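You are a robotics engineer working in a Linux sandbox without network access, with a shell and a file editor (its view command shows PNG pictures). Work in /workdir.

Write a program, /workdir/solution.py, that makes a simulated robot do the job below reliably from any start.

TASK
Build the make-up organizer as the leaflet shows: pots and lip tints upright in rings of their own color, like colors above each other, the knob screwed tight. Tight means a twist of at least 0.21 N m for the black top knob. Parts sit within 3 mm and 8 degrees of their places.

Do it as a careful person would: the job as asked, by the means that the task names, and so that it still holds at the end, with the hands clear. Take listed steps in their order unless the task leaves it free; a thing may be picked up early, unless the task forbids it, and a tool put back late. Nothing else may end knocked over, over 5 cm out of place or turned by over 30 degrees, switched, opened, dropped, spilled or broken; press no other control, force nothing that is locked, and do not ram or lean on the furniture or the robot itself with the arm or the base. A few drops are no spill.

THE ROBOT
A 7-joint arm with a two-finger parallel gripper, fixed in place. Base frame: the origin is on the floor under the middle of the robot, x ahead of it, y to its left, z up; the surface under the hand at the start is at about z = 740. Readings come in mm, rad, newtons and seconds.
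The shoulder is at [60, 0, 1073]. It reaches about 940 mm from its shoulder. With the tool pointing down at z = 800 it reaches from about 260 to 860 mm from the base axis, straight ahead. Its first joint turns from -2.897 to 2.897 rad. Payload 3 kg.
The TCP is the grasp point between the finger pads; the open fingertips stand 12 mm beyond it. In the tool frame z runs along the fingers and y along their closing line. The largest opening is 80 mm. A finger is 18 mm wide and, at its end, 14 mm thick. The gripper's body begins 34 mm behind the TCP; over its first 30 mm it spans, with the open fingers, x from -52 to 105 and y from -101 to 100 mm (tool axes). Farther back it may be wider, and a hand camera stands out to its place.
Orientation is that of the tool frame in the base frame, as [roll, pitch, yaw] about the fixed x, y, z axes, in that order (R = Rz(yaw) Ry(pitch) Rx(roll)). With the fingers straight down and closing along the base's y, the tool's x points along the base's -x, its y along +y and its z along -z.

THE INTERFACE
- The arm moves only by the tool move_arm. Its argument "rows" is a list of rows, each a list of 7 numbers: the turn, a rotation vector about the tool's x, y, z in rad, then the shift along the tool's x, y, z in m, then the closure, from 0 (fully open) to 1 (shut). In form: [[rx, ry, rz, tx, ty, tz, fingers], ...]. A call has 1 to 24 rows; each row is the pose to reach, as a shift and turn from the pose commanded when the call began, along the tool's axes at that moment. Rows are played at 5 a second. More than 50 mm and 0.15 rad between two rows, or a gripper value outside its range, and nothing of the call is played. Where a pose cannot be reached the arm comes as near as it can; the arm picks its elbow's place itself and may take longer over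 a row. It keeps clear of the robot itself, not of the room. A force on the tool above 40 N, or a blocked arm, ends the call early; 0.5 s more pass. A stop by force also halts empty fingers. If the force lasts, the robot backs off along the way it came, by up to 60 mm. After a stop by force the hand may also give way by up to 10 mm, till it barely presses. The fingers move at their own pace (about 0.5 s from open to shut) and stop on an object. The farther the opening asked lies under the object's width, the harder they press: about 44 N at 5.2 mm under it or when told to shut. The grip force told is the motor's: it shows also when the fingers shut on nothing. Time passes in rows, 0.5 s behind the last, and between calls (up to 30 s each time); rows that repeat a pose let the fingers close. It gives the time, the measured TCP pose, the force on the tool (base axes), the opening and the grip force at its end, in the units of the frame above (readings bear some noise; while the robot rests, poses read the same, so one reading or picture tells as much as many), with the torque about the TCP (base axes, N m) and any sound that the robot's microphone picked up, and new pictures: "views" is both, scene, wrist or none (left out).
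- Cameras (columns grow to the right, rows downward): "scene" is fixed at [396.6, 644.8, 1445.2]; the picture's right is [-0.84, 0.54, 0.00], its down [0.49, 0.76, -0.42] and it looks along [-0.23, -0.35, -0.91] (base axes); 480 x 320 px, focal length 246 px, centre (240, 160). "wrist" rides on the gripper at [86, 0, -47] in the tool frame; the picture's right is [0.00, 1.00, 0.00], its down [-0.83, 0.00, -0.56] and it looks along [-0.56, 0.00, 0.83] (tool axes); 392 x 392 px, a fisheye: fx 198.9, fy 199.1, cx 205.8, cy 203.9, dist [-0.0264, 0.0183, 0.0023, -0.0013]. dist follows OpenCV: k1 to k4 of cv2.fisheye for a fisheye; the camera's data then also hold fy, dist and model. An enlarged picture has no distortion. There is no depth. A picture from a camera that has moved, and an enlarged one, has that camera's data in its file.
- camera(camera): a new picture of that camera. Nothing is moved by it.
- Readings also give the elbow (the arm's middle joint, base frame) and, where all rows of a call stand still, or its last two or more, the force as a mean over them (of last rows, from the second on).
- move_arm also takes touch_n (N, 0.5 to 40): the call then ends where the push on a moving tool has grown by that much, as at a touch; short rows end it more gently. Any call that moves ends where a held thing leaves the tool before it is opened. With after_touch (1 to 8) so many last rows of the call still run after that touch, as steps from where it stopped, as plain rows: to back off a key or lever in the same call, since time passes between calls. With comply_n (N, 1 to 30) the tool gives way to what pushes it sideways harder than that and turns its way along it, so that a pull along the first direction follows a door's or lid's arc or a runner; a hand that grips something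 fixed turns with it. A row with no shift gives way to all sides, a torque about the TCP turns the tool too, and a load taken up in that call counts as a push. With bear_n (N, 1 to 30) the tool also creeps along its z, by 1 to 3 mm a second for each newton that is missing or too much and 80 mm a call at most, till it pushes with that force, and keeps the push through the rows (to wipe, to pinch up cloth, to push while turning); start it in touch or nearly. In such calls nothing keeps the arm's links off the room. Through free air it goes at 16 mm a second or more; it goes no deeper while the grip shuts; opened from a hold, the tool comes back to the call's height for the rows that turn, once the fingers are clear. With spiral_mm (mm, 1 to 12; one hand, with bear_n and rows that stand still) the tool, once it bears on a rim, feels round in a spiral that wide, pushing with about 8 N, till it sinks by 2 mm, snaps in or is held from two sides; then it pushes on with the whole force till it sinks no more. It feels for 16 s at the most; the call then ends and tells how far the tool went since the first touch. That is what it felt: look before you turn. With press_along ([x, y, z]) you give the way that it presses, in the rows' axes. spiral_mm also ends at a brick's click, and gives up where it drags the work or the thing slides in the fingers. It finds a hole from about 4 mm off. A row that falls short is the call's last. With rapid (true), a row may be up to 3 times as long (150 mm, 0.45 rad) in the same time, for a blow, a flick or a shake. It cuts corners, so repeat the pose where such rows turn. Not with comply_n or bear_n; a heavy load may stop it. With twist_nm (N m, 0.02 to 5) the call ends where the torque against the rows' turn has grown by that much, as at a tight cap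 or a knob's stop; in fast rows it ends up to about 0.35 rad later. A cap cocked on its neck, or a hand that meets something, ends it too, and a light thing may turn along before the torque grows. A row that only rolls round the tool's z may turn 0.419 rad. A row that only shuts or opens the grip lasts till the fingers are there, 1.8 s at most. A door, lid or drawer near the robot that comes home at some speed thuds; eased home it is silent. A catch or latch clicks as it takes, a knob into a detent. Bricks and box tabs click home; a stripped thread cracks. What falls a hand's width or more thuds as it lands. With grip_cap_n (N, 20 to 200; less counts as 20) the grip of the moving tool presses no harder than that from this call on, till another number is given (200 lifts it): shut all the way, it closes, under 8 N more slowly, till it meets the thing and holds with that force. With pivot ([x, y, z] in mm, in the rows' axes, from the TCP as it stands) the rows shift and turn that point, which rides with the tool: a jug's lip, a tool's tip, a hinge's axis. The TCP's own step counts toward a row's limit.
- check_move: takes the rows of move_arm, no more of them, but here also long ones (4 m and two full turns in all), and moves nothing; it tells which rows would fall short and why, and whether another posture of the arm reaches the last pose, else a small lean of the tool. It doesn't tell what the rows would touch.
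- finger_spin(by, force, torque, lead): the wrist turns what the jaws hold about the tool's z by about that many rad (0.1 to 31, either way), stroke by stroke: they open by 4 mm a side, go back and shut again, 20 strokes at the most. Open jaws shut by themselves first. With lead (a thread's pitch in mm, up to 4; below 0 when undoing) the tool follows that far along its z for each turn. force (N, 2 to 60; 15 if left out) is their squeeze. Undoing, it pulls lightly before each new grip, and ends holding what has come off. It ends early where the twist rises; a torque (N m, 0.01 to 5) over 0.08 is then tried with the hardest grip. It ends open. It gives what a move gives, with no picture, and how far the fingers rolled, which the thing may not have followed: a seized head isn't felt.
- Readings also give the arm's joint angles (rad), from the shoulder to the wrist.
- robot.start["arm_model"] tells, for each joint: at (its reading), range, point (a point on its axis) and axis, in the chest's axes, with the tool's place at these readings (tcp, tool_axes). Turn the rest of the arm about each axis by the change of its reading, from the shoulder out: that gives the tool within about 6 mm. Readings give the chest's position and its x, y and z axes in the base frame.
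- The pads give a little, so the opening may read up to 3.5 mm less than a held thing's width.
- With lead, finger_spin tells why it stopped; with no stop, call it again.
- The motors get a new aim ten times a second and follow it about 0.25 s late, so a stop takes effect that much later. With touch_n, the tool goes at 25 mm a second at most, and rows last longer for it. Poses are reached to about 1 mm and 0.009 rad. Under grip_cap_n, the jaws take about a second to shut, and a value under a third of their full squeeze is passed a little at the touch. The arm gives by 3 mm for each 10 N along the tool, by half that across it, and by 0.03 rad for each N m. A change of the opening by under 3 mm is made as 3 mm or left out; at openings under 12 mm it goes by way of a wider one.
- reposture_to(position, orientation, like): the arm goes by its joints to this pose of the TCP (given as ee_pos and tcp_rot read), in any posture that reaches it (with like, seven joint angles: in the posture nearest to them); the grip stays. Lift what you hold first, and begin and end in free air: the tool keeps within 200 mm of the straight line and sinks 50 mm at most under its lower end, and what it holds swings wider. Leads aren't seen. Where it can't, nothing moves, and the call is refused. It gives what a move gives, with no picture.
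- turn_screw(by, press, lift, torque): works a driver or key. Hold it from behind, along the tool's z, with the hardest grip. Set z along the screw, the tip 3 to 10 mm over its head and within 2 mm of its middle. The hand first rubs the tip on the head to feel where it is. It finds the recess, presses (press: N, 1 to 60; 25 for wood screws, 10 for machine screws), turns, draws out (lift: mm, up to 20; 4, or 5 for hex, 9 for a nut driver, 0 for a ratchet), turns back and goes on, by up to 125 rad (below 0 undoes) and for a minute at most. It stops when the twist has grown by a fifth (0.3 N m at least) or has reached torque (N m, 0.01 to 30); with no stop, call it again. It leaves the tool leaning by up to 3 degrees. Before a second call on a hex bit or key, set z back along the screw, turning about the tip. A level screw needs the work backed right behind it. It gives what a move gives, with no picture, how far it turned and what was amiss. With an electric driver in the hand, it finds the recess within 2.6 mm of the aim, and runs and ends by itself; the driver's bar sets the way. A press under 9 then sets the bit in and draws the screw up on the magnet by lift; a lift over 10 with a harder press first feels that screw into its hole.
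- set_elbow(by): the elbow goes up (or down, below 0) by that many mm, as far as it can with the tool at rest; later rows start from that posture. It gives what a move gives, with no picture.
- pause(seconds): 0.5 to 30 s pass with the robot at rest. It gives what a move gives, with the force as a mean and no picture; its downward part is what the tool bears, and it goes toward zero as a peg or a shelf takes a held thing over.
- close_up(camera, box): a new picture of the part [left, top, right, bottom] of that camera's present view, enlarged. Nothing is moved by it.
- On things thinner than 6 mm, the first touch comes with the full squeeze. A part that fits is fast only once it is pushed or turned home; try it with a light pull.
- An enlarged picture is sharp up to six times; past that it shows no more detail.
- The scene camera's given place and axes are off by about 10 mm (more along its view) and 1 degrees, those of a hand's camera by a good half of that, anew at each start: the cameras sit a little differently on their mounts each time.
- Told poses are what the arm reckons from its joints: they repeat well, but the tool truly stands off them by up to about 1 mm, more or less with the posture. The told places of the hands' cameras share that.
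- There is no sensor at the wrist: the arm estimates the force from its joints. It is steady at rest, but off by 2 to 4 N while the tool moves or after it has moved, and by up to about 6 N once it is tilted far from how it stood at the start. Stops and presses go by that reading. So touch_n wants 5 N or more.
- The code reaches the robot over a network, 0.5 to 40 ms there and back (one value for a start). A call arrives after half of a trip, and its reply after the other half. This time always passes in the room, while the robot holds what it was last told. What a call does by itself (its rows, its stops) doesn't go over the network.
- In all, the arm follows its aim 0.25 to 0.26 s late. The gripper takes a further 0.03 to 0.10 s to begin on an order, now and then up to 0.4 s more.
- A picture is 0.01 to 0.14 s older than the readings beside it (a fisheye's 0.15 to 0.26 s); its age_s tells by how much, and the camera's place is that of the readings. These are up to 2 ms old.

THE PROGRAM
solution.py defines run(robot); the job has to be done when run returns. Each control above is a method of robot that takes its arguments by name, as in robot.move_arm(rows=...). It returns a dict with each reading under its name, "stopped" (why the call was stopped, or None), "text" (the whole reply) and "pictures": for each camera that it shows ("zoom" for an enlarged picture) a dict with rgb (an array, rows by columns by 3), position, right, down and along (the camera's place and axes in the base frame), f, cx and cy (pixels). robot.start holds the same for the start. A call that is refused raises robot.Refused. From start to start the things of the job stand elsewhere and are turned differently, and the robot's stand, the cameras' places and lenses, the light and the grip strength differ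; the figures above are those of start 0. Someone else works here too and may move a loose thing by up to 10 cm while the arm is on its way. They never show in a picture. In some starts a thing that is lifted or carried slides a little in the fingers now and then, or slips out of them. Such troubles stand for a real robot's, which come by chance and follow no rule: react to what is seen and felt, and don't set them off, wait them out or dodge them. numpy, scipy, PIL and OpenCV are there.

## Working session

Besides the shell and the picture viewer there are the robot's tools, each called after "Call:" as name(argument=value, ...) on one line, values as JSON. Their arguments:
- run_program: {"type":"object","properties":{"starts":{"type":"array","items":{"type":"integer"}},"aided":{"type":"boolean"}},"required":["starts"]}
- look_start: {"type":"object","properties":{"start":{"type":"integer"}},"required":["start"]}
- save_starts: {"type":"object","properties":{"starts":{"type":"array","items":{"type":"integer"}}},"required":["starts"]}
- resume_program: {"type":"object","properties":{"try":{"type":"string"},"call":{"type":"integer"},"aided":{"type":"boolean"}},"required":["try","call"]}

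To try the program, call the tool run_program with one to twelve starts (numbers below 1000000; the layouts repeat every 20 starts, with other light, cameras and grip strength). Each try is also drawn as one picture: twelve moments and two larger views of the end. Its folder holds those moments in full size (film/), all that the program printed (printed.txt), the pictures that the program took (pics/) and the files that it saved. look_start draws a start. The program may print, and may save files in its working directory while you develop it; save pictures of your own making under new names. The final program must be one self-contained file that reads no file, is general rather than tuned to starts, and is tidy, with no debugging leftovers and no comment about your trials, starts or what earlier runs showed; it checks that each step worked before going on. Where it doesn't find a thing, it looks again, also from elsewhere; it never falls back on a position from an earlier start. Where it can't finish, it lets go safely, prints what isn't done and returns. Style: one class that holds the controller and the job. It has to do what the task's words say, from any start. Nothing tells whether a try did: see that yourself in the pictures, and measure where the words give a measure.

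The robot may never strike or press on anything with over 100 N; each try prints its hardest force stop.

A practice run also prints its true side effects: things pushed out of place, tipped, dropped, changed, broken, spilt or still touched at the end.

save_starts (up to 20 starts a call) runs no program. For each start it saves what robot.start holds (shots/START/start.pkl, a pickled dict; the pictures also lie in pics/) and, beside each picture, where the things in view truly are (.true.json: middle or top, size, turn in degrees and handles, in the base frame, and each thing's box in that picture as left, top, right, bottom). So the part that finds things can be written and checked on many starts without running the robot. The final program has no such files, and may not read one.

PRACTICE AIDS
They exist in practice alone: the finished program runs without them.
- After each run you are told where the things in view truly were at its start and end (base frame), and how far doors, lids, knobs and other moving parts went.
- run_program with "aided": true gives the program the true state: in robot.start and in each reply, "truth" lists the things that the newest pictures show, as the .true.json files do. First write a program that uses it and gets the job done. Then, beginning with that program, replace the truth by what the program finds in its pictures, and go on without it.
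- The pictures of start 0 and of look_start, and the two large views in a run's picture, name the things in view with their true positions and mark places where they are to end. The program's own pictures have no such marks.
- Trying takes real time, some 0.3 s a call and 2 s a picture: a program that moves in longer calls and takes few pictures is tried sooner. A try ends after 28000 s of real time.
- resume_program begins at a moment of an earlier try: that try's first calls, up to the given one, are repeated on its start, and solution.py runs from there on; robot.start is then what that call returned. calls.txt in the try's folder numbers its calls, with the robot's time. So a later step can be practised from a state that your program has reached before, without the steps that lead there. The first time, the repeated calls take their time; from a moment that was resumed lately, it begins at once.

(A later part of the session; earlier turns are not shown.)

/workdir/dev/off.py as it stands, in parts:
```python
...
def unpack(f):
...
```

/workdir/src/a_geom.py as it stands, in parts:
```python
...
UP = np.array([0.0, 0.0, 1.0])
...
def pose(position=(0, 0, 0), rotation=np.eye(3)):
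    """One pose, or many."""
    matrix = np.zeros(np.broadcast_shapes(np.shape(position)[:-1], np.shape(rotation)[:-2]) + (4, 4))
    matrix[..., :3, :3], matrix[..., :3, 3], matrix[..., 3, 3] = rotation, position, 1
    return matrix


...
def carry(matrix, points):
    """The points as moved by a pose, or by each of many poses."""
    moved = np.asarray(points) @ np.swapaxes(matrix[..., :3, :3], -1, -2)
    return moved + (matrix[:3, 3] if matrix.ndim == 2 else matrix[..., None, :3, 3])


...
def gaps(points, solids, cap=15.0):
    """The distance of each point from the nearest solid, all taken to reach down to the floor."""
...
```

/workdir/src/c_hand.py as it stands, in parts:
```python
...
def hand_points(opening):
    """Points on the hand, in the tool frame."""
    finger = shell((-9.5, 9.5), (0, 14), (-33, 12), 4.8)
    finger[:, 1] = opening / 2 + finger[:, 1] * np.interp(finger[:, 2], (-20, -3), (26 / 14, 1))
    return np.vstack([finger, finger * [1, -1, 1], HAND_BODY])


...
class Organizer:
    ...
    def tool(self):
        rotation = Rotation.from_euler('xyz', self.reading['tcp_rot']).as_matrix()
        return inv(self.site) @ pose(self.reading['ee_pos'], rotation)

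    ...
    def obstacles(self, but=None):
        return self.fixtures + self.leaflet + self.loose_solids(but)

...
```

```bash
cd /workdir && cat dev/wrap.py dev/build.sh dev/lg.sh dev/show.py dev/off.py tmp/t4.py; cat dev/ed.py; ls runs | tail -20; nproc
```

```text
# ======== dev wrapper
import pickle, time, base64, zlib, traceback
np.set_printoptions(precision=2, suppress=True, linewidth=200)
class Counting:
    def __init__(s, r, start, n): s.r=r; s.n=n; s.start=start; s.Refused=r.Refused; s.wall=0; s.t0=time.time(); s.n0=n; s.truth=[]
    def __getattr__(s, k):
        f=getattr(s.r,k)
        def g(**kw):
            if s.n>LIMIT+s.n0 or time.time()-s.t0>WALL: raise KeyboardInterrupt
            s.n+=1; t=time.time(); out=f(**kw); s.wall+=time.time()-t
            if k=='finger_spin' or 'spiral_mm' in kw or out.get('sound') or (out.get('stopped') and 'as much' not in out['stopped']) or (k=='check_move' and 'short' in out['text']): LOG.append(f"   [{s.n} {k}] {out.get('stopped')} | {out.get('sound')} | {out['text'][:120] if k=='check_move' else (out['ee_pos'],out['text'][out['text'].find('chest axes')+60:][-200:].replace(chr(10),'; ')) if k!='move_arm' or 'spiral_mm' in kw else ''}")
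            if out.get('truth'): s.truth=out['truth']
            if k=='reposture_to': LOG.append(f"   [{s.n} reposture] {out['joint angles']}")
            return out
        return g
SURVEY=False; FORCE=[]; LOG=[]; LIMIT=750; WALL=2100; TROUBLES=4
def desc(T):
    return 'None' if T is None else f"{T[:3,3].round(1)} ax{T[:3,2].round(3)} yaw{np.degrees(np.arctan2(T[1,0],T[0,0])):.1f}"
class Dev(Organizer):
    count=0; pending=None; dropped=[]
    def log(s,*a): LOG.append(f"{s.robot.n:4d} t{s.reading['t']:.0f} "+' '.join(str(x) for x in a))
    def develop(s,shot,wrist=True):
        p=super().develop(shot,wrist); p.jpg=cv2.imencode('.png',shot['rgb'])[1]; p.call=s.robot.n; return p
    def keep(s,tag,pictures,**kw):
        ps=[Record(**{k:v for k,v in vars(p).items() if k not in('lab','hsv','likeness','eye','depth','vacant')}) for p in pictures]
        name=f'{s.robot.n:04d}_{tag}.pkl'
        pickle.dump(dict(pictures=ps,state=s.state(),**kw),open(name,'wb'))
    def state(s):
        return dict(base=s.base,board_hue=s.board_hue,site=s.site,mount=s.mount,aim=s.aim,opening=s.opening,fixtures=s.fixtures,leaflet=s.leaflet,n=s.robot.n,reading={k:v for k,v in s.reading.items() if k!='pictures'},
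                    parts=[{k:v for k,v in vars(p).items() if k in('pose','seen','done','tries')} for p in s.parts],held=[i for i,p in enumerate(s.parts) if p is s.held],
                    grip=s.grip and Record(**{k:v for k,v in vars(s.grip).items() if k!='points'}),start={k:(v if k!='pictures' else {'wrist':{**v['wrist'],'rgb':np.zeros(v['wrist']['rgb'].shape[:2]+(0,))}}) for k,v in s.robot.start.items()})
    def snap(s,*a):
        s.last=super().snap(*a); return s.last
    def fit(s,*a,**k):
        r=super().fit(*a,**k); s.fits=getattr(s,'fits',[])[-50:]+[(a[1],*r)]; return r
    def find_leaflet(s,P):
        s.keep('survey',P); super().find_leaflet(P); lf=s.leaflet[0]; s.log('leaflet',round(lf[0]-lf[3]),round(lf[2],3))
    def calibrate(s,P):
        q=super().calibrate(P); s.log('calibrate',round(q,2),s.site[:3,3],s.mount[:3,3]); return q
    def spot_base(s,*a):
        r=super().spot_base(*a); s.log('spot_base',round(r[0],2),desc(r[1])); return r
    def find_in_holders(s,P):
        super().find_in_holders(P)
        s.log('holders',[(round(float(q),2),p.pose is not None and round(float(p.pose[0,3]),1)) for (a,T,q),p in zip(s.fits[-8:],s.parts)])
    def locate(s,part,P,lo,hi,hints=(),decoys=()):
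        t=time.process_time(); r=super().locate(part,P,lo,hi,hints,decoys); s.log('locate',part.name,round(r[0],2),desc(r[1]),s.tru(r[1]) if r[1] is not None and len(P)<6 else '',f'{time.process_time()-t:.1f}s')
        if len(P)<6: s.keep('locate',P,part=part.name,result=r,box=(lo,hi),hints=hints,truth=s.robot.truth)
        return r
    def confirm(s,part,T):
        r=super().confirm(part,T); a,F,q=s.fits[-1]; m=s.match(part.shape,F[None],s.views([s.last],s.obstacles(part)))[0]
        s.log('confirm',part.name,'FAIL' if r is None else 'ok',f'sup {q:.2f} match {m:.2f} d',(F-T)[:3,3].round(1),round(turn_of(F[:3,:3]@T[:3,:3].T)[2]*1e3)); s.keep('confirm',[s.last],part=part.name,expected=T,result=(q,F)); return r
    def plan(s,part,stance):
        t=time.process_time(); g=super().plan(part,stance)
        if g: T=part.pose@g.pose; s.log('PLAN',part.name,stance,f'risk {g.risk:.1f} w{g.width} at',inv(g.pose)[:3,3].round(1),f'lean {np.arcsin(T[2,0]):.2f} head {np.degrees(np.arctan2(-T[0,1],T[1,1])):.0f} {time.process_time()-t:.1f}s')
        else: s.log('PLAN',part.name,stance,f'none {time.process_time()-t:.1f}s')
        return g
    def take(s,part,grip):
        super().take(part,grip); s.log('took',s.reading['opening'],s.tru(s.tool()@inv(grip.pose)) if 0 else '')
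    def drag(s,part):
        t=time.process_time(); r=super().drag(part); s.log('DRAG',part.name,r,desc(part.pose)); return r
    def plan_drag(s,part):
        t=time.process_time(); r=super().plan_drag(part); s.log('plan_drag',desc(r[0]),r[1],f'{time.process_time()-t:.1f}s'); return r
    def travel(s,end,opening=None):
        k=[i for i,p in enumerate(s.parts) if p is s.held]
        if k and k[0] in s.force and k[0] not in s.dropped:
            s.dropped=s.dropped+k; way=s.route(s.aim,end); poses=[]
            for stop in way: poses+=s.line(stop,start=poses[-1] if poses else None)
            n=int(np.random.default_rng(int(s.reading['t']*10)).uniform(.15,1)*len(poses)); rows=s.rows(poses[max(0,n-18):n+2]) if n<=18 else None
            if rows is None: s.play(poses[:n-18]); rows=s.rows(poses[n-18:n+2])
            for r in rows[-2:]: r[6]=float(max(0,1-(s.reading['opening']+5)/80))
            s.reading=s.robot.move_arm(rows=rows+rows[-1:]*2,views='none'); s.aim=s.tool(); lost,s.held=s.held,None; lost.seen=(s.aim@inv(s.grip.pose))[:3,3]; s.opening=s.reading['opening']
            s.log('FORCED DROP',lost.name,n,len(poses),lost.seen.round()); raise RuntimeError('forced')
        return super().travel(end,opening)
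    def tru(s,T):
        if not s.robot.truth: return ''
        e,t=min(((carry(inv(s.site),t['centre'])-T[:3,3],t) for t in s.robot.truth),key=lambda x:np.linalg.norm(x[0]))
        return f" TRUE{(e@s.tool()[:3,:3]).round(1)} tilt {t['tilt']}/{np.degrees(np.arccos(T[2,2].clip(-1,1))):.0f}" if np.linalg.norm(e)<60 else ''
    def gauge(s,p):
        a=s.grip.settled; s.keep('gauge',[p],part=s.held.name,before=a,expected=s.tool()@inv(a),result=(0,None)); s.fits=[]; r=super().gauge(p); A,B=inv(a),inv(s.grip.pose); T=inv(s.tool()); w=max(s.fits[1:],key=lambda f:f[2]); W=T@w[1]
        s.log('gauge','SLID' if r else '',f'sup {s.fits[0][2]:.2f} d',(B-A)[:3,3].round(1),(turn_of(B[:3,:3]@A[:3,:3].T)*1e3).round(),f'wide {w[2]:.2f}',(W-A)[:3,3].round(1),(turn_of(W[:3,:3]@A[:3,:3].T)*1e3).round(),s.tru(s.tool()@B))
        f=f'{s.robot.n:04d}_gauge.pkl'; d=pickle.load(open(f,'rb')); d['result']=(0,s.tool()@B); pickle.dump(d,open(f,'wb')); return r
    def hover(s,stance):
        r=super().hover(stance); T=s.aim; s.log('hover',r[0],r[1][:3,3].round(),f'lean {np.arcsin(T[2,0]):.2f} head {np.degrees(np.arctan2(-T[0,1],T[1,1])):.0f}'); return r
    def align(s,T,p):
        r=super().align(T,p); a,F,q=s.fits[-1]; s.log(f'align sup {q:.2f}',(r-T)[:3,3].round(1),(turn_of(r[:3,:3]@T[:3,:3].T)*1e3).round()); return r
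    def settle(s,goal,lever=0):
        n=s.robot.n; super().settle(goal,lever); T=s.tool(); s.log('settle',s.robot.n-n,(T-goal)[:3,3].round(1),(turn_of(T[:3,:3]@goal[:3,:3].T)*1e3).round())
    def height_over(s,T):
        h=super().height_over(T)
        if s.pending!=s.robot.n: s.log('height',(s.tool()@inv(s.grip.pose)-T)[:3,3].round(1),'F',(np.array(s.reading['wrist_force'])@s.aim[:3,:3].T@s.aim[:3,:3]@s.site[:3,:3]).round(1),'M',(np.array(s.reading['torque'])@s.site[:3,:3]).round(2))
        s.pending=s.robot.n; return h
    def insert(s,T):
        r=super().insert(T)
        if not r: s.log('insert MISSED')
        return r
    def track_base(s):
        a=s.base; super().track_base(); s.log('track_base',[round(f[2],2) for f in s.fits[-2:]],desc(s.fits[-1][1]),'->',desc(s.base))
    def lift(s,h):
        r=super().lift(h)
        if not r: s.log('STUCK',s.reading['wrist_force'])
        return r
    def lower(s,T):
        s.pending=s.robot.n; return super().lower(T)
    def rate(s,part,*a,**k):
        r=super().rate(part,*a,**k)
        if part.done: s.log('rate',part.name,round(r[0],2),desc(r[1]))
        return r
    def leave(s,stance,T):
        p=s.held; super().leave(stance,T); s.log('== delivered',p.name,stance,p.done,'' if p.done else desc(p.pose))
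    def advance(s,parts):
        pickle.dump(s.state(),open(f'{s.robot.n:04d}_state.pkl','wb'))
        if SURVEY: raise KeyboardInterrupt
        s.troubles=getattr(s,'troubles',0)
        if s.troubles>TROUBLES: raise KeyboardInterrupt
        try: super().advance(parts)
        except Exception as e: s.log('!! TROUBLE',repr(e)); s.troubles+='forced' not in repr(e); raise
    def survey(s,*a,**k):
        if not (RESUME and s.count==0): super().survey(*a,**k)
        s.count+=1
    def find_site(s): return [] if RESUME else super().find_site()
RESUME=None
def run(robot):
    st=RESUME and pickle.loads(zlib.decompress(base64.b64decode(RESUME))); t=time.time()
    o=Dev(Counting(robot,st['start'] if st else robot.start,st['n'] if st else 0))
    g=np.random.default_rng(int(abs(robot.start['pictures']['scene']['position'][0])*100)) if not st else None
    o.force=FORCE if isinstance(FORCE,list) else [int(g.choice(c)) for c in FORCE]
    if st:
        for k in('board_hue','site','mount','aim','opening','fixtures','reading'): setattr(o,k,st.get(k,26))
        o.leaflet=st.get('leaflet') or o.fixtures[-22:]; o.base=st.get('base',np.eye(4)); o.fixtures=BOARD_SOLIDS+slid(BASE_SOLIDS,o.base)
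        for p,d in zip(o.parts,st['parts']): vars(p).update(d)
    try: o.work()
    except KeyboardInterrupt: print('ABORTED')
    except Exception: print(traceback.format_exc()[-900:])
    finally:
        print(f"calls {o.robot.n} sim {o.reading['t']:.0f}s wall {time.time()-t:.0f}s in calls {o.robot.wall:.0f}s; missed {sum('MISSED' in l for l in LOG)} slid {sum('SLID' in l for l in LOG)} fail {sum('FAIL' in l for l in LOG)}")
        open('log.txt','w').write('\n'.join(LOG)+'\n'); pickle.dump(o.state(),open('end.pkl','wb'))
#!/bin/bash
# build.sh [final | state.pkl | -] [extra python line]
cd /workdir; cat src/*.py > solution.py
[ "$1" = final ] && exit
cat dev/wrap.py >> solution.py
[ -n "$1" ] && [ "$1" != - ] && python -c "import base64,zlib;print('RESUME=%r'%base64.b64encode(zlib.compress(open('$1','rb').read())))" >> solution.py
[ -n "$2" ] && echo "$2" >> solution.py
python -m py_compile solution.py
#!/bin/bash
# lg.sh NNN [from [to]] : the unusual lines of the logs
for d in /workdir/runs/$1*; do echo "== ${d##*/}"; python - $d/log.txt ${2:-0} ${3:-99999} <<'P'
import sys,re
n=0
for l in open(sys.argv[1]):
    l=re.sub(r' +',' ',l.strip()).replace('walnut ','').replace('white ','').replace('-0. ','0 ').replace('-0.]','0]').replace('[ ','[').replace(' ]',']').replace('np.float64','')
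    k=int(re.match(r'\[?(\d+)',l)[1])
    if not int(sys.argv[2])<=k<=int(sys.argv[3]): continue
    if re.search(r'confirm .* ok sup 0\.[5-9]|hover|settle|== deliv.*True|PLAN .* place risk|calibrate 0.[6-9]|leaflet|took|holders|spot_base|reposture|PLAN .* none|finger_spin|DRAG|held thing left',l): continue
    if re.search(r' align sup 0\.[4-9]',l) or re.search(r'gauge sup 0\.[5-9]',l): continue
    if re.search(r' (locate|rate) .* 0\.[5-9]\d* ',l): continue
    m=re.search(r'height \[(\S+) (\S+) (\S+?)\]',l)
    if m and (abs(float(m[3]))<1.5 or 18<float(m[3])<21): continue
    l=re.sub(r' wide .*?\] \[.*?\]| F \[.*| \d+\.\ds$| t\d+(?= )|; the commanded.*','',l); l=re.sub(r'(\.\d)\d{6,}',r'\1',l)
    print(l[:150])
P
done
# show.py run call[:k] ... : saved pictures with the fitted outlines
exec(open('/workdir/dev/off.py').read())
run=glob.glob(f'/workdir/runs/{sys.argv[1]}*')[0]; ims=[]
for n in sys.argv[2:]:
    n,_,ks=n.partition(':')
    for f in sorted(glob.glob(f'{run}/{int(n):04d}_*.pkl')):
        if 'state' in f: continue
        o,P,d=unpack(f); part=part_of(o,d['part']) if 'part' in d else None
        for p in ([P[int(k)] for k in ks] if ks else P[:3]): ims.append(outline(o,p,[(part.shape,d.get('expected'),(255,0,255),[]),(part.shape,d['result'][1],(0,255,0),[])],sc=1.1,text=f.split('/')[-1]))
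mont(ims,min(len(ims),4))
import pickle,sys,glob,time
sys.path.insert(0,'/workdir')
exec(''.join(open(f).read() for f in sorted(glob.glob('/workdir/src/*.py'))))
np.set_printoptions(precision=2,suppress=True,linewidth=170)
def load(i,calibrated=True):
    S,st,B=pickle.load(open(f'/workdir/data/s{i}.pkl','rb')); o=Organizer(Record(start=st)); P={}
    for p in S:
        if p['box'] is None: continue
        q=o.develop(p); q.tool=p['T']; q.opening=80; q.rgb=p['rgb']; P[p['name']]=q
    o.set_site(B); o.fixtures=BOARD_SOLIDS+BASE_SOLIDS
    if calibrated:
        o.quality=o.calibrate([P[n] for n in('a_0','b_0','c_0','d_0')])
    return o,P,st,B
def draw(o,p,items,solids=(),sc=2,reach=1.5,rgb=None):
    im=cv2.resize((p.rgb if rgb is None else rgb)[:,:,::-1],None,fx=sc,fy=sc,interpolation=cv2.INTER_CUBIC); E=inv(o.eye(p))
    for form,T in items:
        e=o.measure(p,form,T,reach,solids)
        for X,col in((e.points,(0,255,0)),(e.points+e.across*e.miss[:,None],(255,255,0))):
            c=carry(E,X); u=(c[:,:2]/c[:,2:]*p.focal+p.centre)*sc
            for a,b in u.astype(int): cv2.circle(im,(a,b),1 if col[0]==0 else 0,col,-1)
    return im
def mont(ims,cols,out='/workdir/tmp/a.png'):
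    ims=list(ims)
    while len(ims)%cols: ims.append(ims[0]*0)
    cv2.imwrite(out,np.vstack([np.hstack(ims[k:k+cols]) for k in range(0,len(ims),cols)]))
def revive(p):
    rgb=p.rgb.astype(np.float32)/255
    p.lab=cv2.GaussianBlur(cv2.cvtColor(rgb,cv2.COLOR_RGB2Lab),(0,0),0.7); p.hsv=cv2.cvtColor(cv2.GaussianBlur(rgb,(0,0),0.9),cv2.COLOR_RGB2HSV); return p
def blank(site,mount):
    o=Organizer(Record(start=pickle.load(open('/workdir/data/s0.pkl','rb'))[1])); o.set_site(site); o.mount=mount; o.fixtures=BOARD_SOLIDS+BASE_SOLIDS; return o
def part_of(o,name): return [p for p in o.parts if p.name==name][0]
def unpack(f):
    d=pickle.load(open(f,'rb')); st=d['state'] if 'state' in d else d; o=Organizer(Record(start=st['start']))
    for k in('site','mount','aim','opening','fixtures','reading','grip'): setattr(o,k,st[k])
    o.leaflet=st.get('leaflet') or o.fixtures[-22:]; o.base=st.get('base',np.eye(4)); o.fixtures=BOARD_SOLIDS+slid(BASE_SOLIDS,o.base)
    o.board_hue=st.get('board_hue',27.5)
    for p,q in zip(o.parts,st['parts']): vars(p).update(q)
    o.held=o.parts[st['held'][0]] if st['held'] else None
    for p in d.get('pictures',[]): p.rgb=cv2.imdecode(p.jpg,1); revive(p)
    return o,d.get('pictures'),d
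def outline(o,p,items,sc=1.3,text=''):
    im=cv2.resize(p.rgb[:,:,::-1],None,fx=sc,fy=sc,interpolation=cv2.INTER_CUBIC); E=inv(o.eye(p)); p=o.views([p],[])[0]
    for form,T,col,solids in items:
        if T is None: continue
        e=o.measure(p,form,T,8,solids); c=carry(E,e.points); u=(c[:,:2]/c[:,2:]*p.focal+p.centre)*sc
        for a,b in u.astype(int): cv2.circle(im,(a,b),1,col,-1)
    cv2.putText(im,text,(3,14),0,.5,(0,255,255)); return im
exec(open('/workdir/dev/off.py').read())
# t4.py file... : redo a saved locate
ims=[]
for f in sys.argv[1:]:
    o,P,d=unpack(glob.glob(f'/workdir/runs/{f}_locate.pkl')[0]); ks=[p for p in o.parts if p.name==d['part'] and p.pose is None]; k=ks[0]
    t=time.time(); s,T=o.locate(k,P,*d['box'],d.get('hints',()))
    tr=[(carry(inv(o.site),x['centre']).round().tolist(),x['tilt']) for x in d['truth'] if k.kind in x['name'] and all(np.linalg.norm(carry(inv(o.site),x['centre'])-p.pose[:3,3])>6 for p in o.parts if p.pose is not None)]
    print(f,f'old {d["result"][0]:.2f} new {s:.2f}',T[:3,3].round(),T[:3,0],T[:3,2],tr,f'{time.time()-t:.0f}s')
    ims+=[outline(o,p,[(k.shape,T,(0,255,0),[])],sc=.9,text=f) for p in P[:3]]
mont(ims,3 if len(ims)<7 else 6)
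def sub(p,a,b,n=1):
    s=open(p).read(); assert s.count(a)>=1,(p,a); open(p,'w').write(s.replace(a,b) if n==0 else s.replace(a,b,n))
def span(p,a,b,new):
    s=open(p).read(); i=s.index(a); j=s.index(b,i); open(p,'w').write(s[:i]+new+s[j:])
A,B,C,D,E,F,G=['/workdir/src/'+n+'.py' for n in('a_geom','b_model','c_hand','d_vision','e_find','f_plan','g_job')]; W='/workdir/dev/wrap.py'
025_start106
025_start111
025_start112
025_start115
025_start117
025_start119
025_start23
026_start10
026_start11
026_start28
026_start3
026_start6
026_start7
027_start6
028_start12
028_start18
028_start19
028_start28
028_start3
028_start5
2
```

```bash
cd /workdir; dev/lg.sh 028_start5 200 330 | head -80
```

```text
== 028_start5
263 height [0.9 0.6 27.1]
264 height [0.1 0.4 6.8]
[265 move_arm] stopped in row 4: the force on the tool passed its limit at 40 N (the readings are from after the stop)
265 !! TROUBLE RuntimeError('a move was cut short: stopped in row 4: the force on the tool passed its limit at 40 N (the readings are from after the s
269 height [2.4 1.1 23.8]
283 locate rail 0.22 [44.3 449.1 4.2] ax[-0.01 0. 1.] yaw-90.4 TRUE[-0.2 0.4 -0.1] tilt 0/1
283 == delivered rail stand False None
294 locate rail 0.32 [44.4 449.4 3.1] ax[0. 0 -1.] yaw-90.5 TRUE[0.6 0.3 -1.] tilt 0/180
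305 locate rail 0.37 [44.6 449.3 3.6] ax[0. 0. -1.] yaw-90.4 TRUE[-0.2 -0.3 -0.6] tilt 0/180
316 locate rail 0 None
316 locate rail 0.15 [-70.6 173.5 58.1] ax[0.31 -0.28 -0.91] yaw78.4 TRUE[-11.5 2.2 37.9] tilt 0/155
326 locate rail 0.18 [-17.5 82.2 70.4] ax[-0.04 0.08 1.] yaw-0.9 TRUE[-5.2 -8.3 43.2] tilt 0/5
```

```bash
cd /workdir && awk '{k=$1; gsub(/\[/,"",k); if (k+0>=195 && k+0<=310) print}' runs/028_start5/log.txt | cut -c1-220; python dev/show.py 028_start5 283 305
```

```text
 195 t402 insert MISSED
 197 t404 gauge  sup 0.67 d [-0.4 -0.3  0.1] [-1.  2.  2.] wide 0.71 [-1.5 -0.4  0.7] [-1. -2.  2.]  TRUE[ 0.9 -0.  -0.4] tilt 1/1
 197 t404 hover place [ 0. 81. 29.] lean 0.00 head -180
 197 t404 align sup 0.60 [ 0.1 -0.   0.2] [ 0.  1. -1.]
 200 t409 settle 3 [-0.3 -0.1  0.3] [-4. -3. -1.]
 201 t412 height [ 0.2 -0.3 -0.4] F [ 0.  -0.3  4.9] M [ 0.01 -0.08 -0.01]
 204 t415 confirm walnut rail ok sup 0.76 match 0.31 d [-0.4 -0.2  0. ] 0
 204 t415 == delivered walnut rail place True 
 206 t415 PLAN walnut rail place risk 6.7 w5.000000000000015 at [-29.7  -0.   18.9] lean -0.28 head 180 5.4s
 209 t425 confirm walnut rail ok sup 0.63 match 0.21 d [-0.8 -0.6  0. ] 0
 212 t430 took 5.1 
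 216 t437 gauge  sup 0.68 d [-1.   0.3 -0.5] [-0. -1.  1.] wide 0.71 [-1.7  0.3 -0.2] [-0. -3.  0.]  TRUE[ 0.2 -0.3 -0.2] tilt 0/0
 216 t437 hover place [81. -0. 29.] lean -0.28 head 90
 216 t437 align sup 0.54 [ 0.   0.3 -0.1] [ 1.  0. -1.]
 219 t443 settle 3 [-0.  -0.4 -0.5] [ 1.  2. -7.]
 220 t445 height [-0.3  0.6  0.4] F [-0.6 -1.9  1.3] M [ 0.18 -0.16  0.27]
 223 t449 confirm walnut rail ok sup 0.70 match -0.18 d [-0.1  2.   0. ] -5
 223 t449 == delivered walnut rail place True 
 226 t449 PLAN walnut rail place risk 7.4 w5.000000000000006 at [-41.2  -0.   14. ] lean -0.00 head 0 4.8s
 230 t462 confirm walnut rail ok sup 0.67 match 0.29 d [ 0.8 -0.1  0. ] -5
 233 t467 took 4.4 
 237 t474 gauge  sup 0.65 d [-0.6  0.  -0.4] [ 0. -1.  3.] wide 0.73 [-1.1  0.  -1. ] [  0. -14.   3.]  TRUE[ 1.3 -0.7 -0.5] tilt 0/0
 237 t474 hover place [ -0. -81.  29.] lean -0.00 head -0
 237 t474 align sup 0.61 [0.4 0.4 0. ] [-0. -0. -1.]
 240 t479 settle 3 [-0.4  0.6  0.1] [-1.  3.  2.]
 241 t482 height [ 0.5  0.3 -0.3] F [-0.3 -0.4  2. ] M [-0.01  0.02  0.04]
 244 t485 confirm walnut rail ok sup 0.70 match 0.30 d [0.7 0.6 0. ] 1
 244 t485 == delivered walnut rail place True 
 247 t485 PLAN walnut rail place risk 7.4 w5.000000000000012 at [-41.2   0.   14. ] lean -0.00 head -180 5.6s
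 252 t502 confirm walnut rail ok sup 0.65 match 0.32 d [-1.4 -0.   0. ] 1
 255 t506 took 4.1 
 259 t514 gauge  sup 0.72 d [-0.3  0.2 -0.5] [-5. -4.  2.] wide 0.74 [-0.9  0.2 -0.2] [-5. -8.  2.]  TRUE[ 1.3  0.3 -1.3] tilt 1/0
 259 t514 hover place [-81.  -0.  29.] lean 0.00 head 90
 259 t514 align sup 0.61 [ 0.2 -0.1  0.1] [ 1. -0.  1.]
 262 t519 settle 3 [ 0.1 -0.8 -0.6] [-0.  1.  0.]
 263 t520 height [ 0.9  0.6 27.1] F [-2.3  0.8  1.3] M [ 0.2  -0.25 -0.13]
 264 t522 height [0.1 0.4 6.8] F [ 0.1  1.4 -1.5] M [0.05 0.02 0.04]
   [265 move_arm] stopped in row 4: the force on the tool passed its limit at 40 N (the readings are from after the stop); the commanded pose is now the measured one | None | 
 265 t524 !! TROUBLE RuntimeError('a move was cut short: stopped in row 4: the force on the tool passed its limit at 40 N (the readings are from after the stop); the commanded pose is now the measured one')
 269 t532 gauge  sup 0.77 d [-0.4  0.1 -0.6] [-4. -5.  2.] wide 0.79 [-1.1  0.1 -0.4] [-4. -9.  2.]  TRUE[ 1.3  0.4 -0.5] tilt 1/1
 269 t532 hover stand [ 42. 450.   3.] lean 0.01 head 90
 269 t532 height [ 2.4  1.1 23.8] F [-0.8 -1.1  1.9] M [ 0.2  -0.14 -0.07]
 283 t554 locate walnut rail 0.22 [ 44.3 449.1   4.2] ax[-0.01  0.    1.  ] yaw-90.4  TRUE[-0.2  0.4 -0.1] tilt 0/1 6.6s
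 283 t554 == delivered walnut rail stand False None
 294 t578 locate walnut rail 0.32 [ 44.4 449.4   3.1] ax[ 0. -0. -1.] yaw-90.5  TRUE[ 0.6  0.3 -1. ] tilt 0/180 8.6s
 305 t602 locate walnut rail 0.37 [ 44.6 449.3   3.6] ax[ 0.  0. -1.] yaw-90.4  TRUE[-0.2 -0.3 -0.6] tilt 0/180 5.3s
 305 t602 locate walnut rail 0.25 [-22.8 186.3  87.7] ax[0.68 0.74 0.06] yaw132.9  7.8s
```

View /workdir/tmp/a.png

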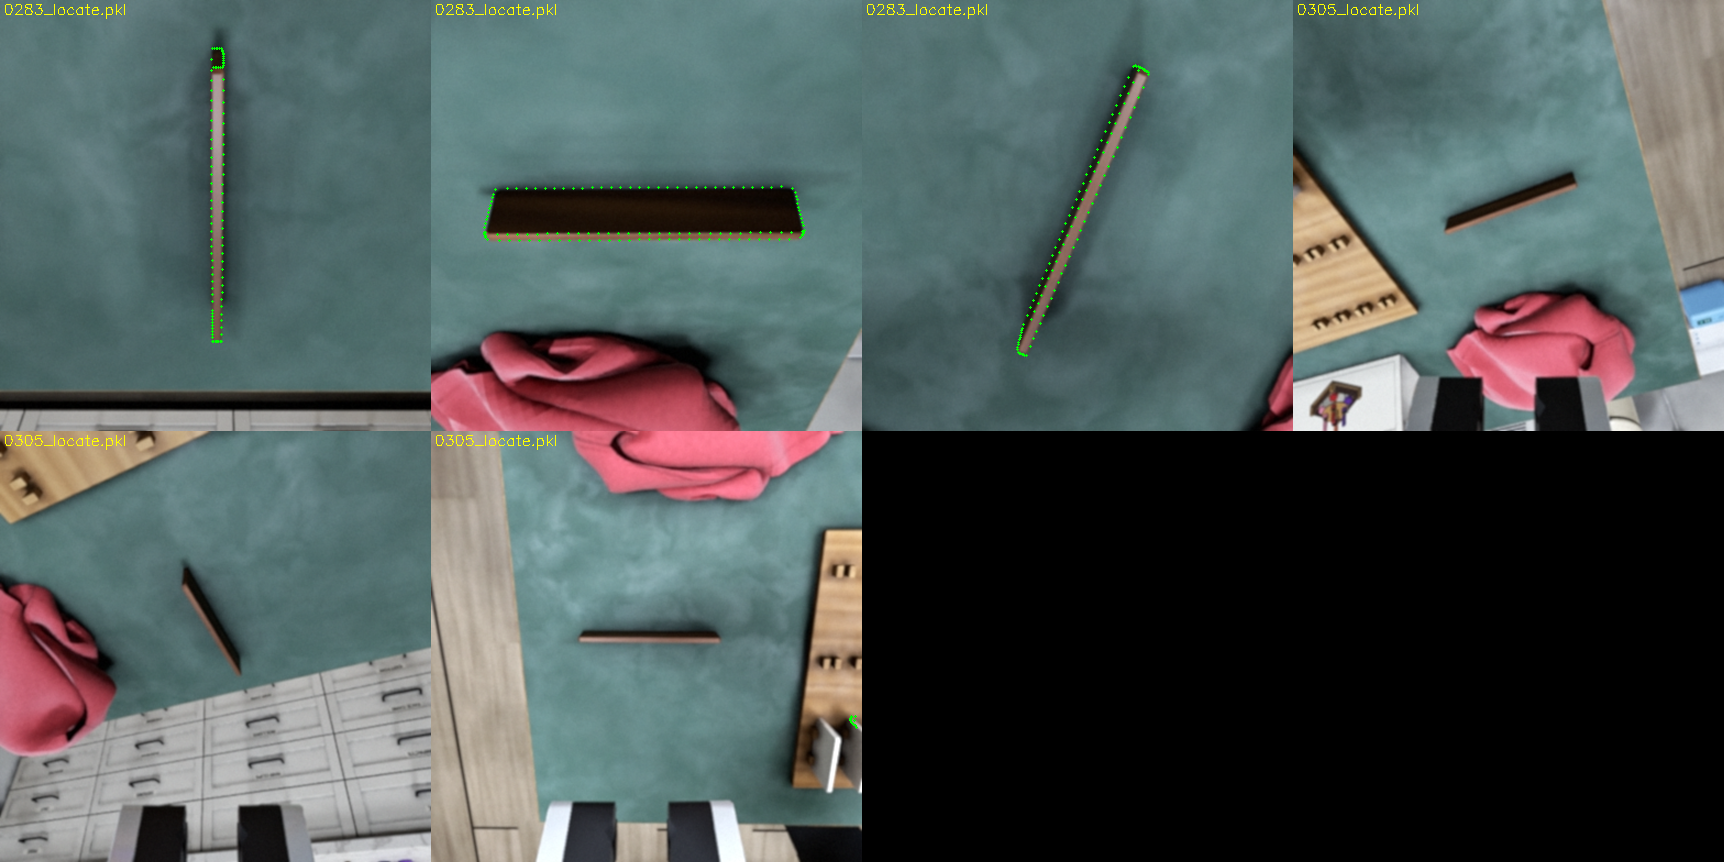

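```bash
cd /workdir && ls runs/028_start5 | head -20; cat > tmp/u1.py <<'E'
exec(open('/workdir/dev/off.py').read())
o,P,d=unpack('runs/028_start5/0259_gauge.pkl')
for p in o.parts: print(p.name,None if p.pose is None else p.pose[:3,3].round(1),p.done)
T=o.tool(); T[2,3]=29+14+6.8
pts=carry(T,hand_points(5))
for dz in (0,-3,-6.8):
    g=gaps(pts+dz*UP,o.obstacles()); k=g.argmin(); print(dz,g.min(),pts[k],hand_points(5)[k])
E
python tmp/u1.py; sed -n 255,270p runs/028_start5/calls.txt | cut -c1-250; ls runs/028_start5/pics | wc -l; ls runs/028_start5/film
```

```text
0087_survey.pkl
0100_locate.pkl
0112_locate.pkl
0112_state.pkl
0116_confirm.pkl
0122_state.pkl
0132_locate.pkl
0143_locate.pkl
0149_confirm.pkl
0155_state.pkl
0164_locate.pkl
0173_locate.pkl
0176_confirm.pkl
0182_gauge.pkl
0189_gauge.pkl
0197_gauge.pkl
0204_confirm.pkl
0204_state.pkl
0209_confirm.pkl
0216_gauge.pkl
walnut rail [-0.4 81.  29. ] True
walnut rail [81.1  2.  29. ] True
walnut rail [  0.7 -80.5  29. ] True
walnut rail None False
white divider [-90.1 145.3  23.1] False
white divider [-90.2 180.3  23. ] False
white divider [-90.  215.3  23. ] False
white divider [-90.1 250.4  23. ] False
red pot [ -85.  -300.1    4.4] False
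purple pot [ -40.1 -145.    16.6] False
pink pot [-180.9  -98.     4.4] False
orange pot [ -79.  -231.1   16.4] False
tier [  95.3 -211.    11.1] False
brass collar [130.1 -70.1  10.8] False
black knob [129.   -0.9  11.1] False
red tint [-144.1 -169.    35.5] False
purple tint [-181.9  -12.3   23.5] False
pink tint [-135.   -75.    35.3] False
orange tint [ -96.1 -129.1   35.6] False
0 7.401512586057516 [  5.77 -14.    82.26] [-28.   -86.17 -32.  ]
-3 7.401512586057516 [  5.77 -14.    82.26] [-28.   -86.17 -32.  ]
-6.8 4.324796856959338 [-142.69  -70.31   81.45] [ 28.   62.4 -32. ]
255 506.2 s move_arm
256 507.5 s move_arm
257 512.2 s move_arm
258 513.7 s move_arm
259 513.7 s close_up
260 515.6 s move_arm
261 517.1 s move_arm
262 518.8 s move_arm
263 520.2 s move_arm
264 522.1 s move_arm
265 523.5 s move_arm
266 524.8 s move_arm
267 529.6 s move_arm
268 532.5 s move_arm
269 532.5 s close_up
270 535.0 s move_arm
232
00_0s.png
01_18s.png
02_64s.png
03_97s.png
04_141s.png
05_230s.png
06_332s.png
07_422s.png
08_590s.png
09_726s.png
10_968s.png
11_1048s.png
```

```bash
cd /workdir && cp -r src tmp/src_028 && cat > solution.py <<'E'
import numpy as np, cv2
def run(robot):
    r=robot.start
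    print({k:r[k] for k in ('ee_pos','tcp_rot','wrist_force','torque','opening','joint angles')})
    for cam,box in (('wrist',None),('scene',[190,90,330,200])):
        p=(robot.close_up(camera=cam,box=box) if box else robot.camera(camera=cam))['pictures']; p=list(p.values())[0]
        cv2.imwrite(f'x_{cam}.png',p['rgb'][:,:,::-1])
    for k in range(9):
        r=robot.move_arm(rows=[[0,0,0,0,0,0.001,1.0]]*3,views='none')
        print(r['ee_pos'],r['wrist_force'],r['torque'],r['opening'],r['stopped'],r.get('sound'),[ (t['centre'],t['tilt']) for t in r.get('truth',[]) if 'rail' in t['name']][-1:])
        if r['stopped']: break
    p=robot.camera(camera='wrist')['pictures']['wrist']; cv2.imwrite('x_end.png',p['rgb'][:,:,::-1])
E
```

```text
(no output)
```

Call:
resume_program(try="028_start5", call=264, aided=true)

```text
start 5: the program ran to its end; ended at 532 s after 12 calls; force stops 0; side effects: mo rail is still touched; picture: runs/029_start5/film.png
truly, at the start (base frame, mm): long side rail middle [297.0, 651.0, 767.0], turned 45.0 degrees; white divider middle [187.0, 541.0, 775.0], turned 45.0 degrees; long side rail middle [322.0, 626.0, 767.0], turned 45.0 degrees; white divider middle [212.0, 516.0, 775.0], turned 45.0 degrees; long side rail middle [346.0, 601.0, 767.0], turned 45.0 degrees; white divider middle [237.0, 491.0, 775.0], turned 45.0 degrees; long side rail middle [371.0, 576.0, 767.0], turned 45.0 degrees; white divider middle [262.0, 467.0, 775.0], turned 45.0 degrees; red blush pot middle [580.0, 156.0, 756.0], turned 178.0 degrees; pink blush pot middle [369.0, 231.0, 756.0], turned -146.0 degrees; orange blush pot middle [535.0, 209.0, 768.0], turned -121.0 degrees; purple blush pot middle [502.0, 297.0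, 768.0], turned -45.0 degrees; round upper tier middle [644.0, 346.0, 763.0], turned -62.0 degrees; brass collar middle [501.0, 593.0, 750.0], turned -48.0 degrees; red lip tint middle [445.0, 206.0, 787.0], turned 131.0 degrees; pink lip tint middle [385.0, 279.0, 787.0], turned -45.0 degrees
truly, at the end (base frame, mm): long side rail middle [372.0, 370.0, 781.0], turned -45.0 degrees; white divider middle [187.0, 541.0, 775.0], turned 45.0 degrees; long side rail middle [485.0, 370.0, 781.0], turned 45.0 degrees; white divider middle [212.0, 516.0, 775.0], turned 45.0 degrees; long side rail middle [485.0, 485.0, 781.0], turned -45.0 degrees; white divider middle [237.0, 491.0, 775.0], turned 45.0 degrees; long side rail middle [371.0, 485.0, 781.0], turned 45.0 degrees; white divider middle [262.0, 467.0, 775.0], turned 45.0 degrees; red blush pot middle [580.0, 156.0, 756.0], turned 178.0 degrees; pink blush pot middle [369.0, 231.0, 756.0], turned -146.0 degrees; purple blush pot middle [502.0, 297.0, 768.0], turned -45.0 degrees; round upper tier middle [644.0, 346.0, 763.0], turned -62.0 degrees; brass collar middle [569.0, 470.0, 762.0], turned 56.0 degrees; pink lip tint middle [385.0, 279.0, 787.0], turned -45.0 degrees; orange lip tint middle [451.0, 269.0, 787.0], turned -146.0 degrees; purple lip tint middle [308.0, 291.0, 775.0], turned -67.0 degrees
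{'ee_pos': [400.3, 341.1, 803.1], 'tcp_rot': [-3.136, -0.007, -0.782], 'wrist_force': [-0.9, 1.1, -1.5], 'torque': [0.02, 0.05, 0.04], 'opening': 4.1, 'joint angles': [0.583, 0.351, 0.175, 2.447, -0.194, 0.349, -1.429]}
[400.3, 341.1, 803.1] [-2.6, 1.9, -1.1] [0.07, 0.08, 0.04] 4.1 None None [([371.0, 485.0, 781.0], 0)]
[400.7, 341.3, 802.4] [-2.2, 2.4, -0.3] [0.06, 0.12, 0.06] 4.1 None None [([371.0, 485.0, 781.0], 0)]
[400.5, 341.3, 801.9] [-1.9, 2.9, 0.2] [0.1, 0.11, 0.1] 4.1 None None [([371.0, 485.0, 781.0], 0)]
[400.7, 341.2, 800.5] [-2.3, 2.5, 1.5] [0.1, 0.05, 0.04] 4.1 None None [([371.0, 485.0, 781.0], 0)]
[400.6, 341.2, 799.7] [-2.0, 2.3, 1.7] [0.07, 0.1, 0.06] 4.1 None None [([371.0, 485.0, 781.0], 0)]
[400.7, 341.3, 798.2] [-2.8, 1.0, 2.5] [0.09, 0.08, 0.05] 4.1 None None [([371.0, 485.0, 781.0], 0)]
[400.8, 341.2, 797.7] [-3.0, 0.5, 2.7] [0.13, 0.05, 0.04] 4.1 None None [([371.0, 485.0, 781.0], 0)]
[400.7, 341.2, 796.5] [-2.5, 1.4, 2.9] [-0.03, -0.05, 0.03] 4.1 None None [([371.0, 485.0, 781.0], 0)]
[400.8, 341.2, 796.5] [-3.7, 0.4, 6.6] [0.02, 0.01, -0.04] 4.1 None None [([371.0, 485.0, 781.0], 0)]
```

```bash
cd /workdir && dev/lg.sh 028_start19 | cut -c1-170 | tail -32; dev/lg.sh 028_start18 180 560 | cut -c1-170
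```

```text
== 028_start19
142 FORCED DROP rail 5 21 [46. 133. 87.]
142 !! TROUBLE RuntimeError('forced')
263 FORCED DROP divider 27 39 [-45. 30. 100.]
263 !! TROUBLE RuntimeError('forced')
288 plan_drag [-43.6 24.5 35.5] ax[0. 0. -1.] yaw-60.0 [10.01 17.32 0.]
305 PLAN divider lie risk 29.4 w68.9 at [-25.6 0. 5.] lean 0.37 head 132
313 !! TROUBLE RuntimeError('there is no room to put the divider down')
== 028_start18
196 plan_drag [19.5 114.8 17.3] ax[0. 0. -1.] yaw-150.0 [16.86 10.75 0.]
214 plan_drag [27.7 119.5 17.5] ax[0. 0. -1.] yaw-30.0 [59.97 1.89 0.]
[217 move_arm] stopped in row 5: the force on the tool passed its limit at 40 N (the readings are from after the stop)
230 plan_drag [33.6 119.9 17.5] ax[0. 0. -1.] yaw-60.0 [17.7 -9.31 0.]
[235 move_arm] stopped in row 3: the force on the tool passed its limit at 40 N (the readings are from after the stop)
248 plan_drag [33.7 120.1 18.2] ax[0. 0. -1.] yaw-60.0 [17.74 -9.24 0.]
268 plan_drag [34. 119. 18.3] ax[0. 0. -1.] yaw-60.0 [17.82 -9.08 0.]
286 PLAN rail prop risk 22.6 w29.9 at [-63.8 0. 12.5] lean 0.00 head -177
324 locate rail 0.39 [48.2 -273.4 3.2] ax[0 -0.02 1.] yaw179.9 TRUE[0.1 1.1 -1.4] tilt 180/1
324 == delivered rail prop False [48.2 -273.4 3.2] ax[0 -0.02 1.] yaw179.9
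357 gauge SLID sup 0.77 d [2.3 0.2 -2.6] [-1. 46. 2.] TRUE[-1.4 -0.6 0.6] tilt 0/3
363 height [-0.8 0.4 3.1]
364 height [-0.7 0.4 3.2]
365 insert MISSED
367 gauge SLID sup 0.73 d [1. 0.4 0.6] [0 49. -1.] TRUE[-1.1 -1. 0.8] tilt 0/3
373 height [-0.1 -0.3 3.1]
374 height [0.2 -0.3 3.1]
375 insert MISSED
381 height [0.4 0.4 1.9]
417 FORCED DROP divider 21 39 [-56. 85. 89.]
417 !! TROUBLE RuntimeError('forced')
439 locate divider 0.34 [-225.7 245.2 77.] ax[0.95 0 -0.3] yaw-87.1
451 locate divider 0.4 [-200.8 107. 110.] ax[0.84 0.22 -0.5] yaw-116.8
473 plan_drag [-200.8 107. 159.2] ax[0. 0. -1.] yaw-0.0 [21.91 -33.46 0.]
489 locate divider 0.41 [-140.7 -19.6 30.1] ax[0.83 -0.53 -0.2] yaw66.6
490 PLAN divider prop risk 18.7 w46.0 at [-25.6 0. 13.] lean 0.61 head 58
492 confirm divider FAIL sup 0.07 match -0.58 d [0.1 0.4 0] 1
492 !! TROUBLE RuntimeError('the divider is not where it was')
505 locate divider 0.42 [-196.6 80.3 89.7] ax[0.06 0.2 -0.98] yaw-80.6
519 locate divider 0.46 [-193. 90. 79.4] ax[-0.14 0.04 0.99] yaw88.4
526 confirm divider FAIL sup 0.23 match -0.09 d [1.6 -1. 0.] 59
526 !! TROUBLE RuntimeError('the divider is not where it was')
```

```bash
cd /workdir && awk '{k=$1; gsub(/\[/,"",k); if (k+0>=260 && k+0<=330) print}' runs/028_start19/log.txt | cut -c1-200; python dev/show.py 028_start19 288 304:0 305:0 313
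```

```text
 260 t513 took 4.3 
 263 t522 FORCED DROP white divider 27 39 [-45.  30. 100.]
 263 t522 !! TROUBLE RuntimeError('forced')
   [266 reposture] [1.114, -0.052, -0.099, 2.311, -0.017, 0.829, -0.131]
 276 t543 locate white divider 0.85 [-33.7  34.4  21.4] ax[-0.71  0.71  0.  ] yaw44.9  TRUE[-1.  -0.1  0.6] tilt 90/90 1.9s
 287 t560 locate white divider 0.85 [-33.8  34.2  21. ] ax[-0.71  0.71 -0.  ] yaw45.0  TRUE[ 0.8  0.6 -0.3] tilt 90/90 0.9s
 287 t560 PLAN white divider stand none 3.9s
 287 t560 PLAN white divider prop none 2.7s
 287 t560 PLAN white divider lie none 7.0s
 288 t560 plan_drag [-43.6  24.5  35.5] ax[ 0.  0. -1.] yaw-60.0 [10.01 17.32  0.  ] 0.5s
 304 t603 locate white divider 0.86 [-33.3  36.9  21. ] ax[-0.67  0.74 -0.  ] yaw42.4  TRUE[ 0.4  0.3 -0.1] tilt 90/90 2.1s
 304 t603 DRAG white divider True [-33.3  36.9  21. ] ax[ 0.67 -0.74  0.  ] yaw42.4
 304 t603 PLAN white divider stand none 4.2s
 304 t603 PLAN white divider prop none 3.2s
 305 t603 PLAN white divider lie risk 29.4 w68.99999999999996 at [-25.6   0.    5. ] lean 0.37 head 132 7.9s
 309 t631 confirm white divider ok sup 0.86 match 0.74 d [ 0. -0. -0.] 1
 312 t635 took 68.3 
 313 t637 !! TROUBLE RuntimeError('there is no room to put the white divider down')
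```

View /workdir/tmp/a.png

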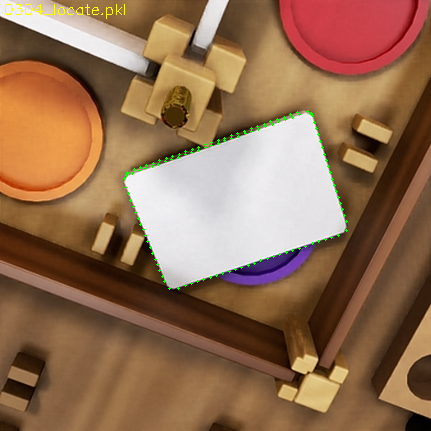

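```bash
cd /workdir && awk '{k=$1; gsub(/\[/,"",k); if (k+0>=417 && k+0<=580) print}' runs/028_start18/log.txt | cut -c1-180 | grep -v PLAN; python dev/show.py 028_start18 428 451 
```

```text
 417 t912 FORCED DROP white divider 21 39 [-56.  85.  89.]
 417 t912 !! TROUBLE RuntimeError('forced')
 428 t927 locate white divider 0.65 [-226.1  217.7   11. ] ax[ 0. -0.  1.] yaw89.9  TRUE[26.1 39.6 20.9] tilt 90/0 5.1s
 439 t950 locate white divider 0.34 [-225.7  245.2   77. ] ax[ 0.95 -0.   -0.3 ] yaw-87.1  15.4s
 439 t950 locate white divider 0.47 [-206.8  174.7   40.5] ax[0.23 0.62 0.75] yaw14.7  TRUE[-1.7 -1.3 43.5] tilt 90/42 14.7s
   [441 reposture] [1.604, -0.545, 0.03, 2.843, -0.164, 0.625, 0.576]
 451 t1000 locate white divider 0.4 [-200.8  107.   110. ] ax[ 0.84  0.22 -0.5 ] yaw-116.8  11.0s
 457 t1021 confirm white divider ok sup 0.87 match 0.48 d [-0.7 -0.3  0. ] 0
 460 t1025 took 5.0 
 465 t1037 gauge  sup 0.79 d [-0.3  0.2 -0.5] [-0. -3.  1.] wide 0.81 [-0.4  0.2 -0.5] [-0. -6.  1.]  TRUE[ 0.1  0.5 -1.6] tilt 0/0
 465 t1037 hover place [-43.   0.  37.] lean -0.07 head -0
 465 t1037 align sup 0.74 [-0.  -0.   0.1] [ 0. -0. -1.]
 466 t1039 settle 1 [-0.2  0.  -0.1] [-1. -2.  4.]
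 467 t1042 height [ 1.  -0.1  0.1] F [ 1.   2.4 -0.2] M [-0.47  0.15  0.04]
 470 t1046 confirm white divider ok sup 0.83 match 0.45 d [ 0.5 -0.6  0. ] 4
 470 t1046 == delivered white divider place True 
   [472 reposture] [0.995, -0.072, -0.024, 2.339, -0.024, 0.81, 0.204]
 473 t1055 plan_drag [-200.8  107.   159.2] ax[ 0.  0. -1.] yaw-0.0 [ 21.91 -33.46   0.  ] 0.3s
 489 t1085 locate white divider 0.41 [-140.7  -19.6   30.1] ax[ 0.83 -0.53 -0.2 ] yaw66.6  17.7s
 489 t1085 DRAG white divider True [-140.7  -19.6   30.1] ax[-0.83  0.53  0.2 ] yaw66.6
 492 t1109 confirm white divider FAIL sup 0.07 match -0.58 d [ 0.1  0.4 -0. ] 1
 492 t1109 !! TROUBLE RuntimeError('the white divider is not where it was')
 505 t1134 locate white divider 0.42 [-196.6   80.3   89.7] ax[ 0.06  0.2  -0.98] yaw-80.6  17.1s
   [507 reposture] [1.415, -0.524, 0.021, 2.768, -0.304, 0.89, 1.628]
 519 t1177 locate white divider 0.46 [-193.    90.    79.4] ax[-0.14  0.04  0.99] yaw88.4  18.8s
 526 t1210 confirm white divider FAIL sup 0.23 match -0.09 d [ 1.6 -1.   0. ] 59
 526 t1210 !! TROUBLE RuntimeError('the white divider is not where it was')
 539 t1235 locate white divider 0.75 [-28.  164.9  23.1] ax[-0.  0.  1.] yaw-118.3  TRUE[ 0.8  0.2 -1.8] tilt 180/0 2.2s
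 550 t1253 locate white divider 0.69 [-28.  165.5  23.3] ax[ 0.  0. -1.] yaw-118.0  TRUE[-0.6  0.1 -1.5] tilt 180/180 5.7s
 553 t1268 confirm white divider ok sup 0.86 match 0.47 d [-0.1  0.1  0. ] 0
 556 t1272 took 5.0 
 559 t1278 gauge  sup 0.69 d [-0.  -0.1 -0.2] [ 3. -0.  0.] wide 0.70 [ 1.4 -0.1 -1.5] [ 2. 27.  1.]  TRUE[-0.7  0.1 -1.2] tilt 180/0
 559 t1278 hover place [ 0. 43. 37.] lean 0.00 head 90
 559 t1278 align sup 0.67 [-0.4 -0.   0.1] [ 1. -0. -0.]
 560 t1280 settle 1 [-0.2 -0.1 -0.2] [ 3. -3. -1.]
 561 t1283 height [0.3 0.3 0.1] F [-0.4  3.2  0.2] M [-0.47  0.07  0.09]
 564 t1286 confirm white divider ok sup 0.70 match -0.03 d [-0.2  0.7  0. ] -4
 564 t1286 == delivered white divider place True 
 569 t1298 confirm purple pot ok sup 0.86 match 0.70 d [-0.1  0.   0. ] 1
 572 t1302 took 39.3 
 576 t1309 gauge  sup 0.83 d [-0.1  0.1 -0.2] [ 0. -0. -0.] wide 0.84 [-0.2  0.1 -0.1] [ 0. -3. -0.]  TRUE[ 0.3  0.3 -1.3] tilt 0/0
 576 t1309 hover place [-42.  42.  30.] lean -0.14 head -45
 576 t1309 align sup 0.67 [-0.3  0.1  0.3] [-0.  0.  1.]
 577 t1311 settle 1 [ 0.2 -0.  -0.7] [ 3. -1. -1.]
 578 t1313 height [0.3 0.1 0.6] F [1.1 2.5 0.1] M [-0.24  0.35  0.15]
```

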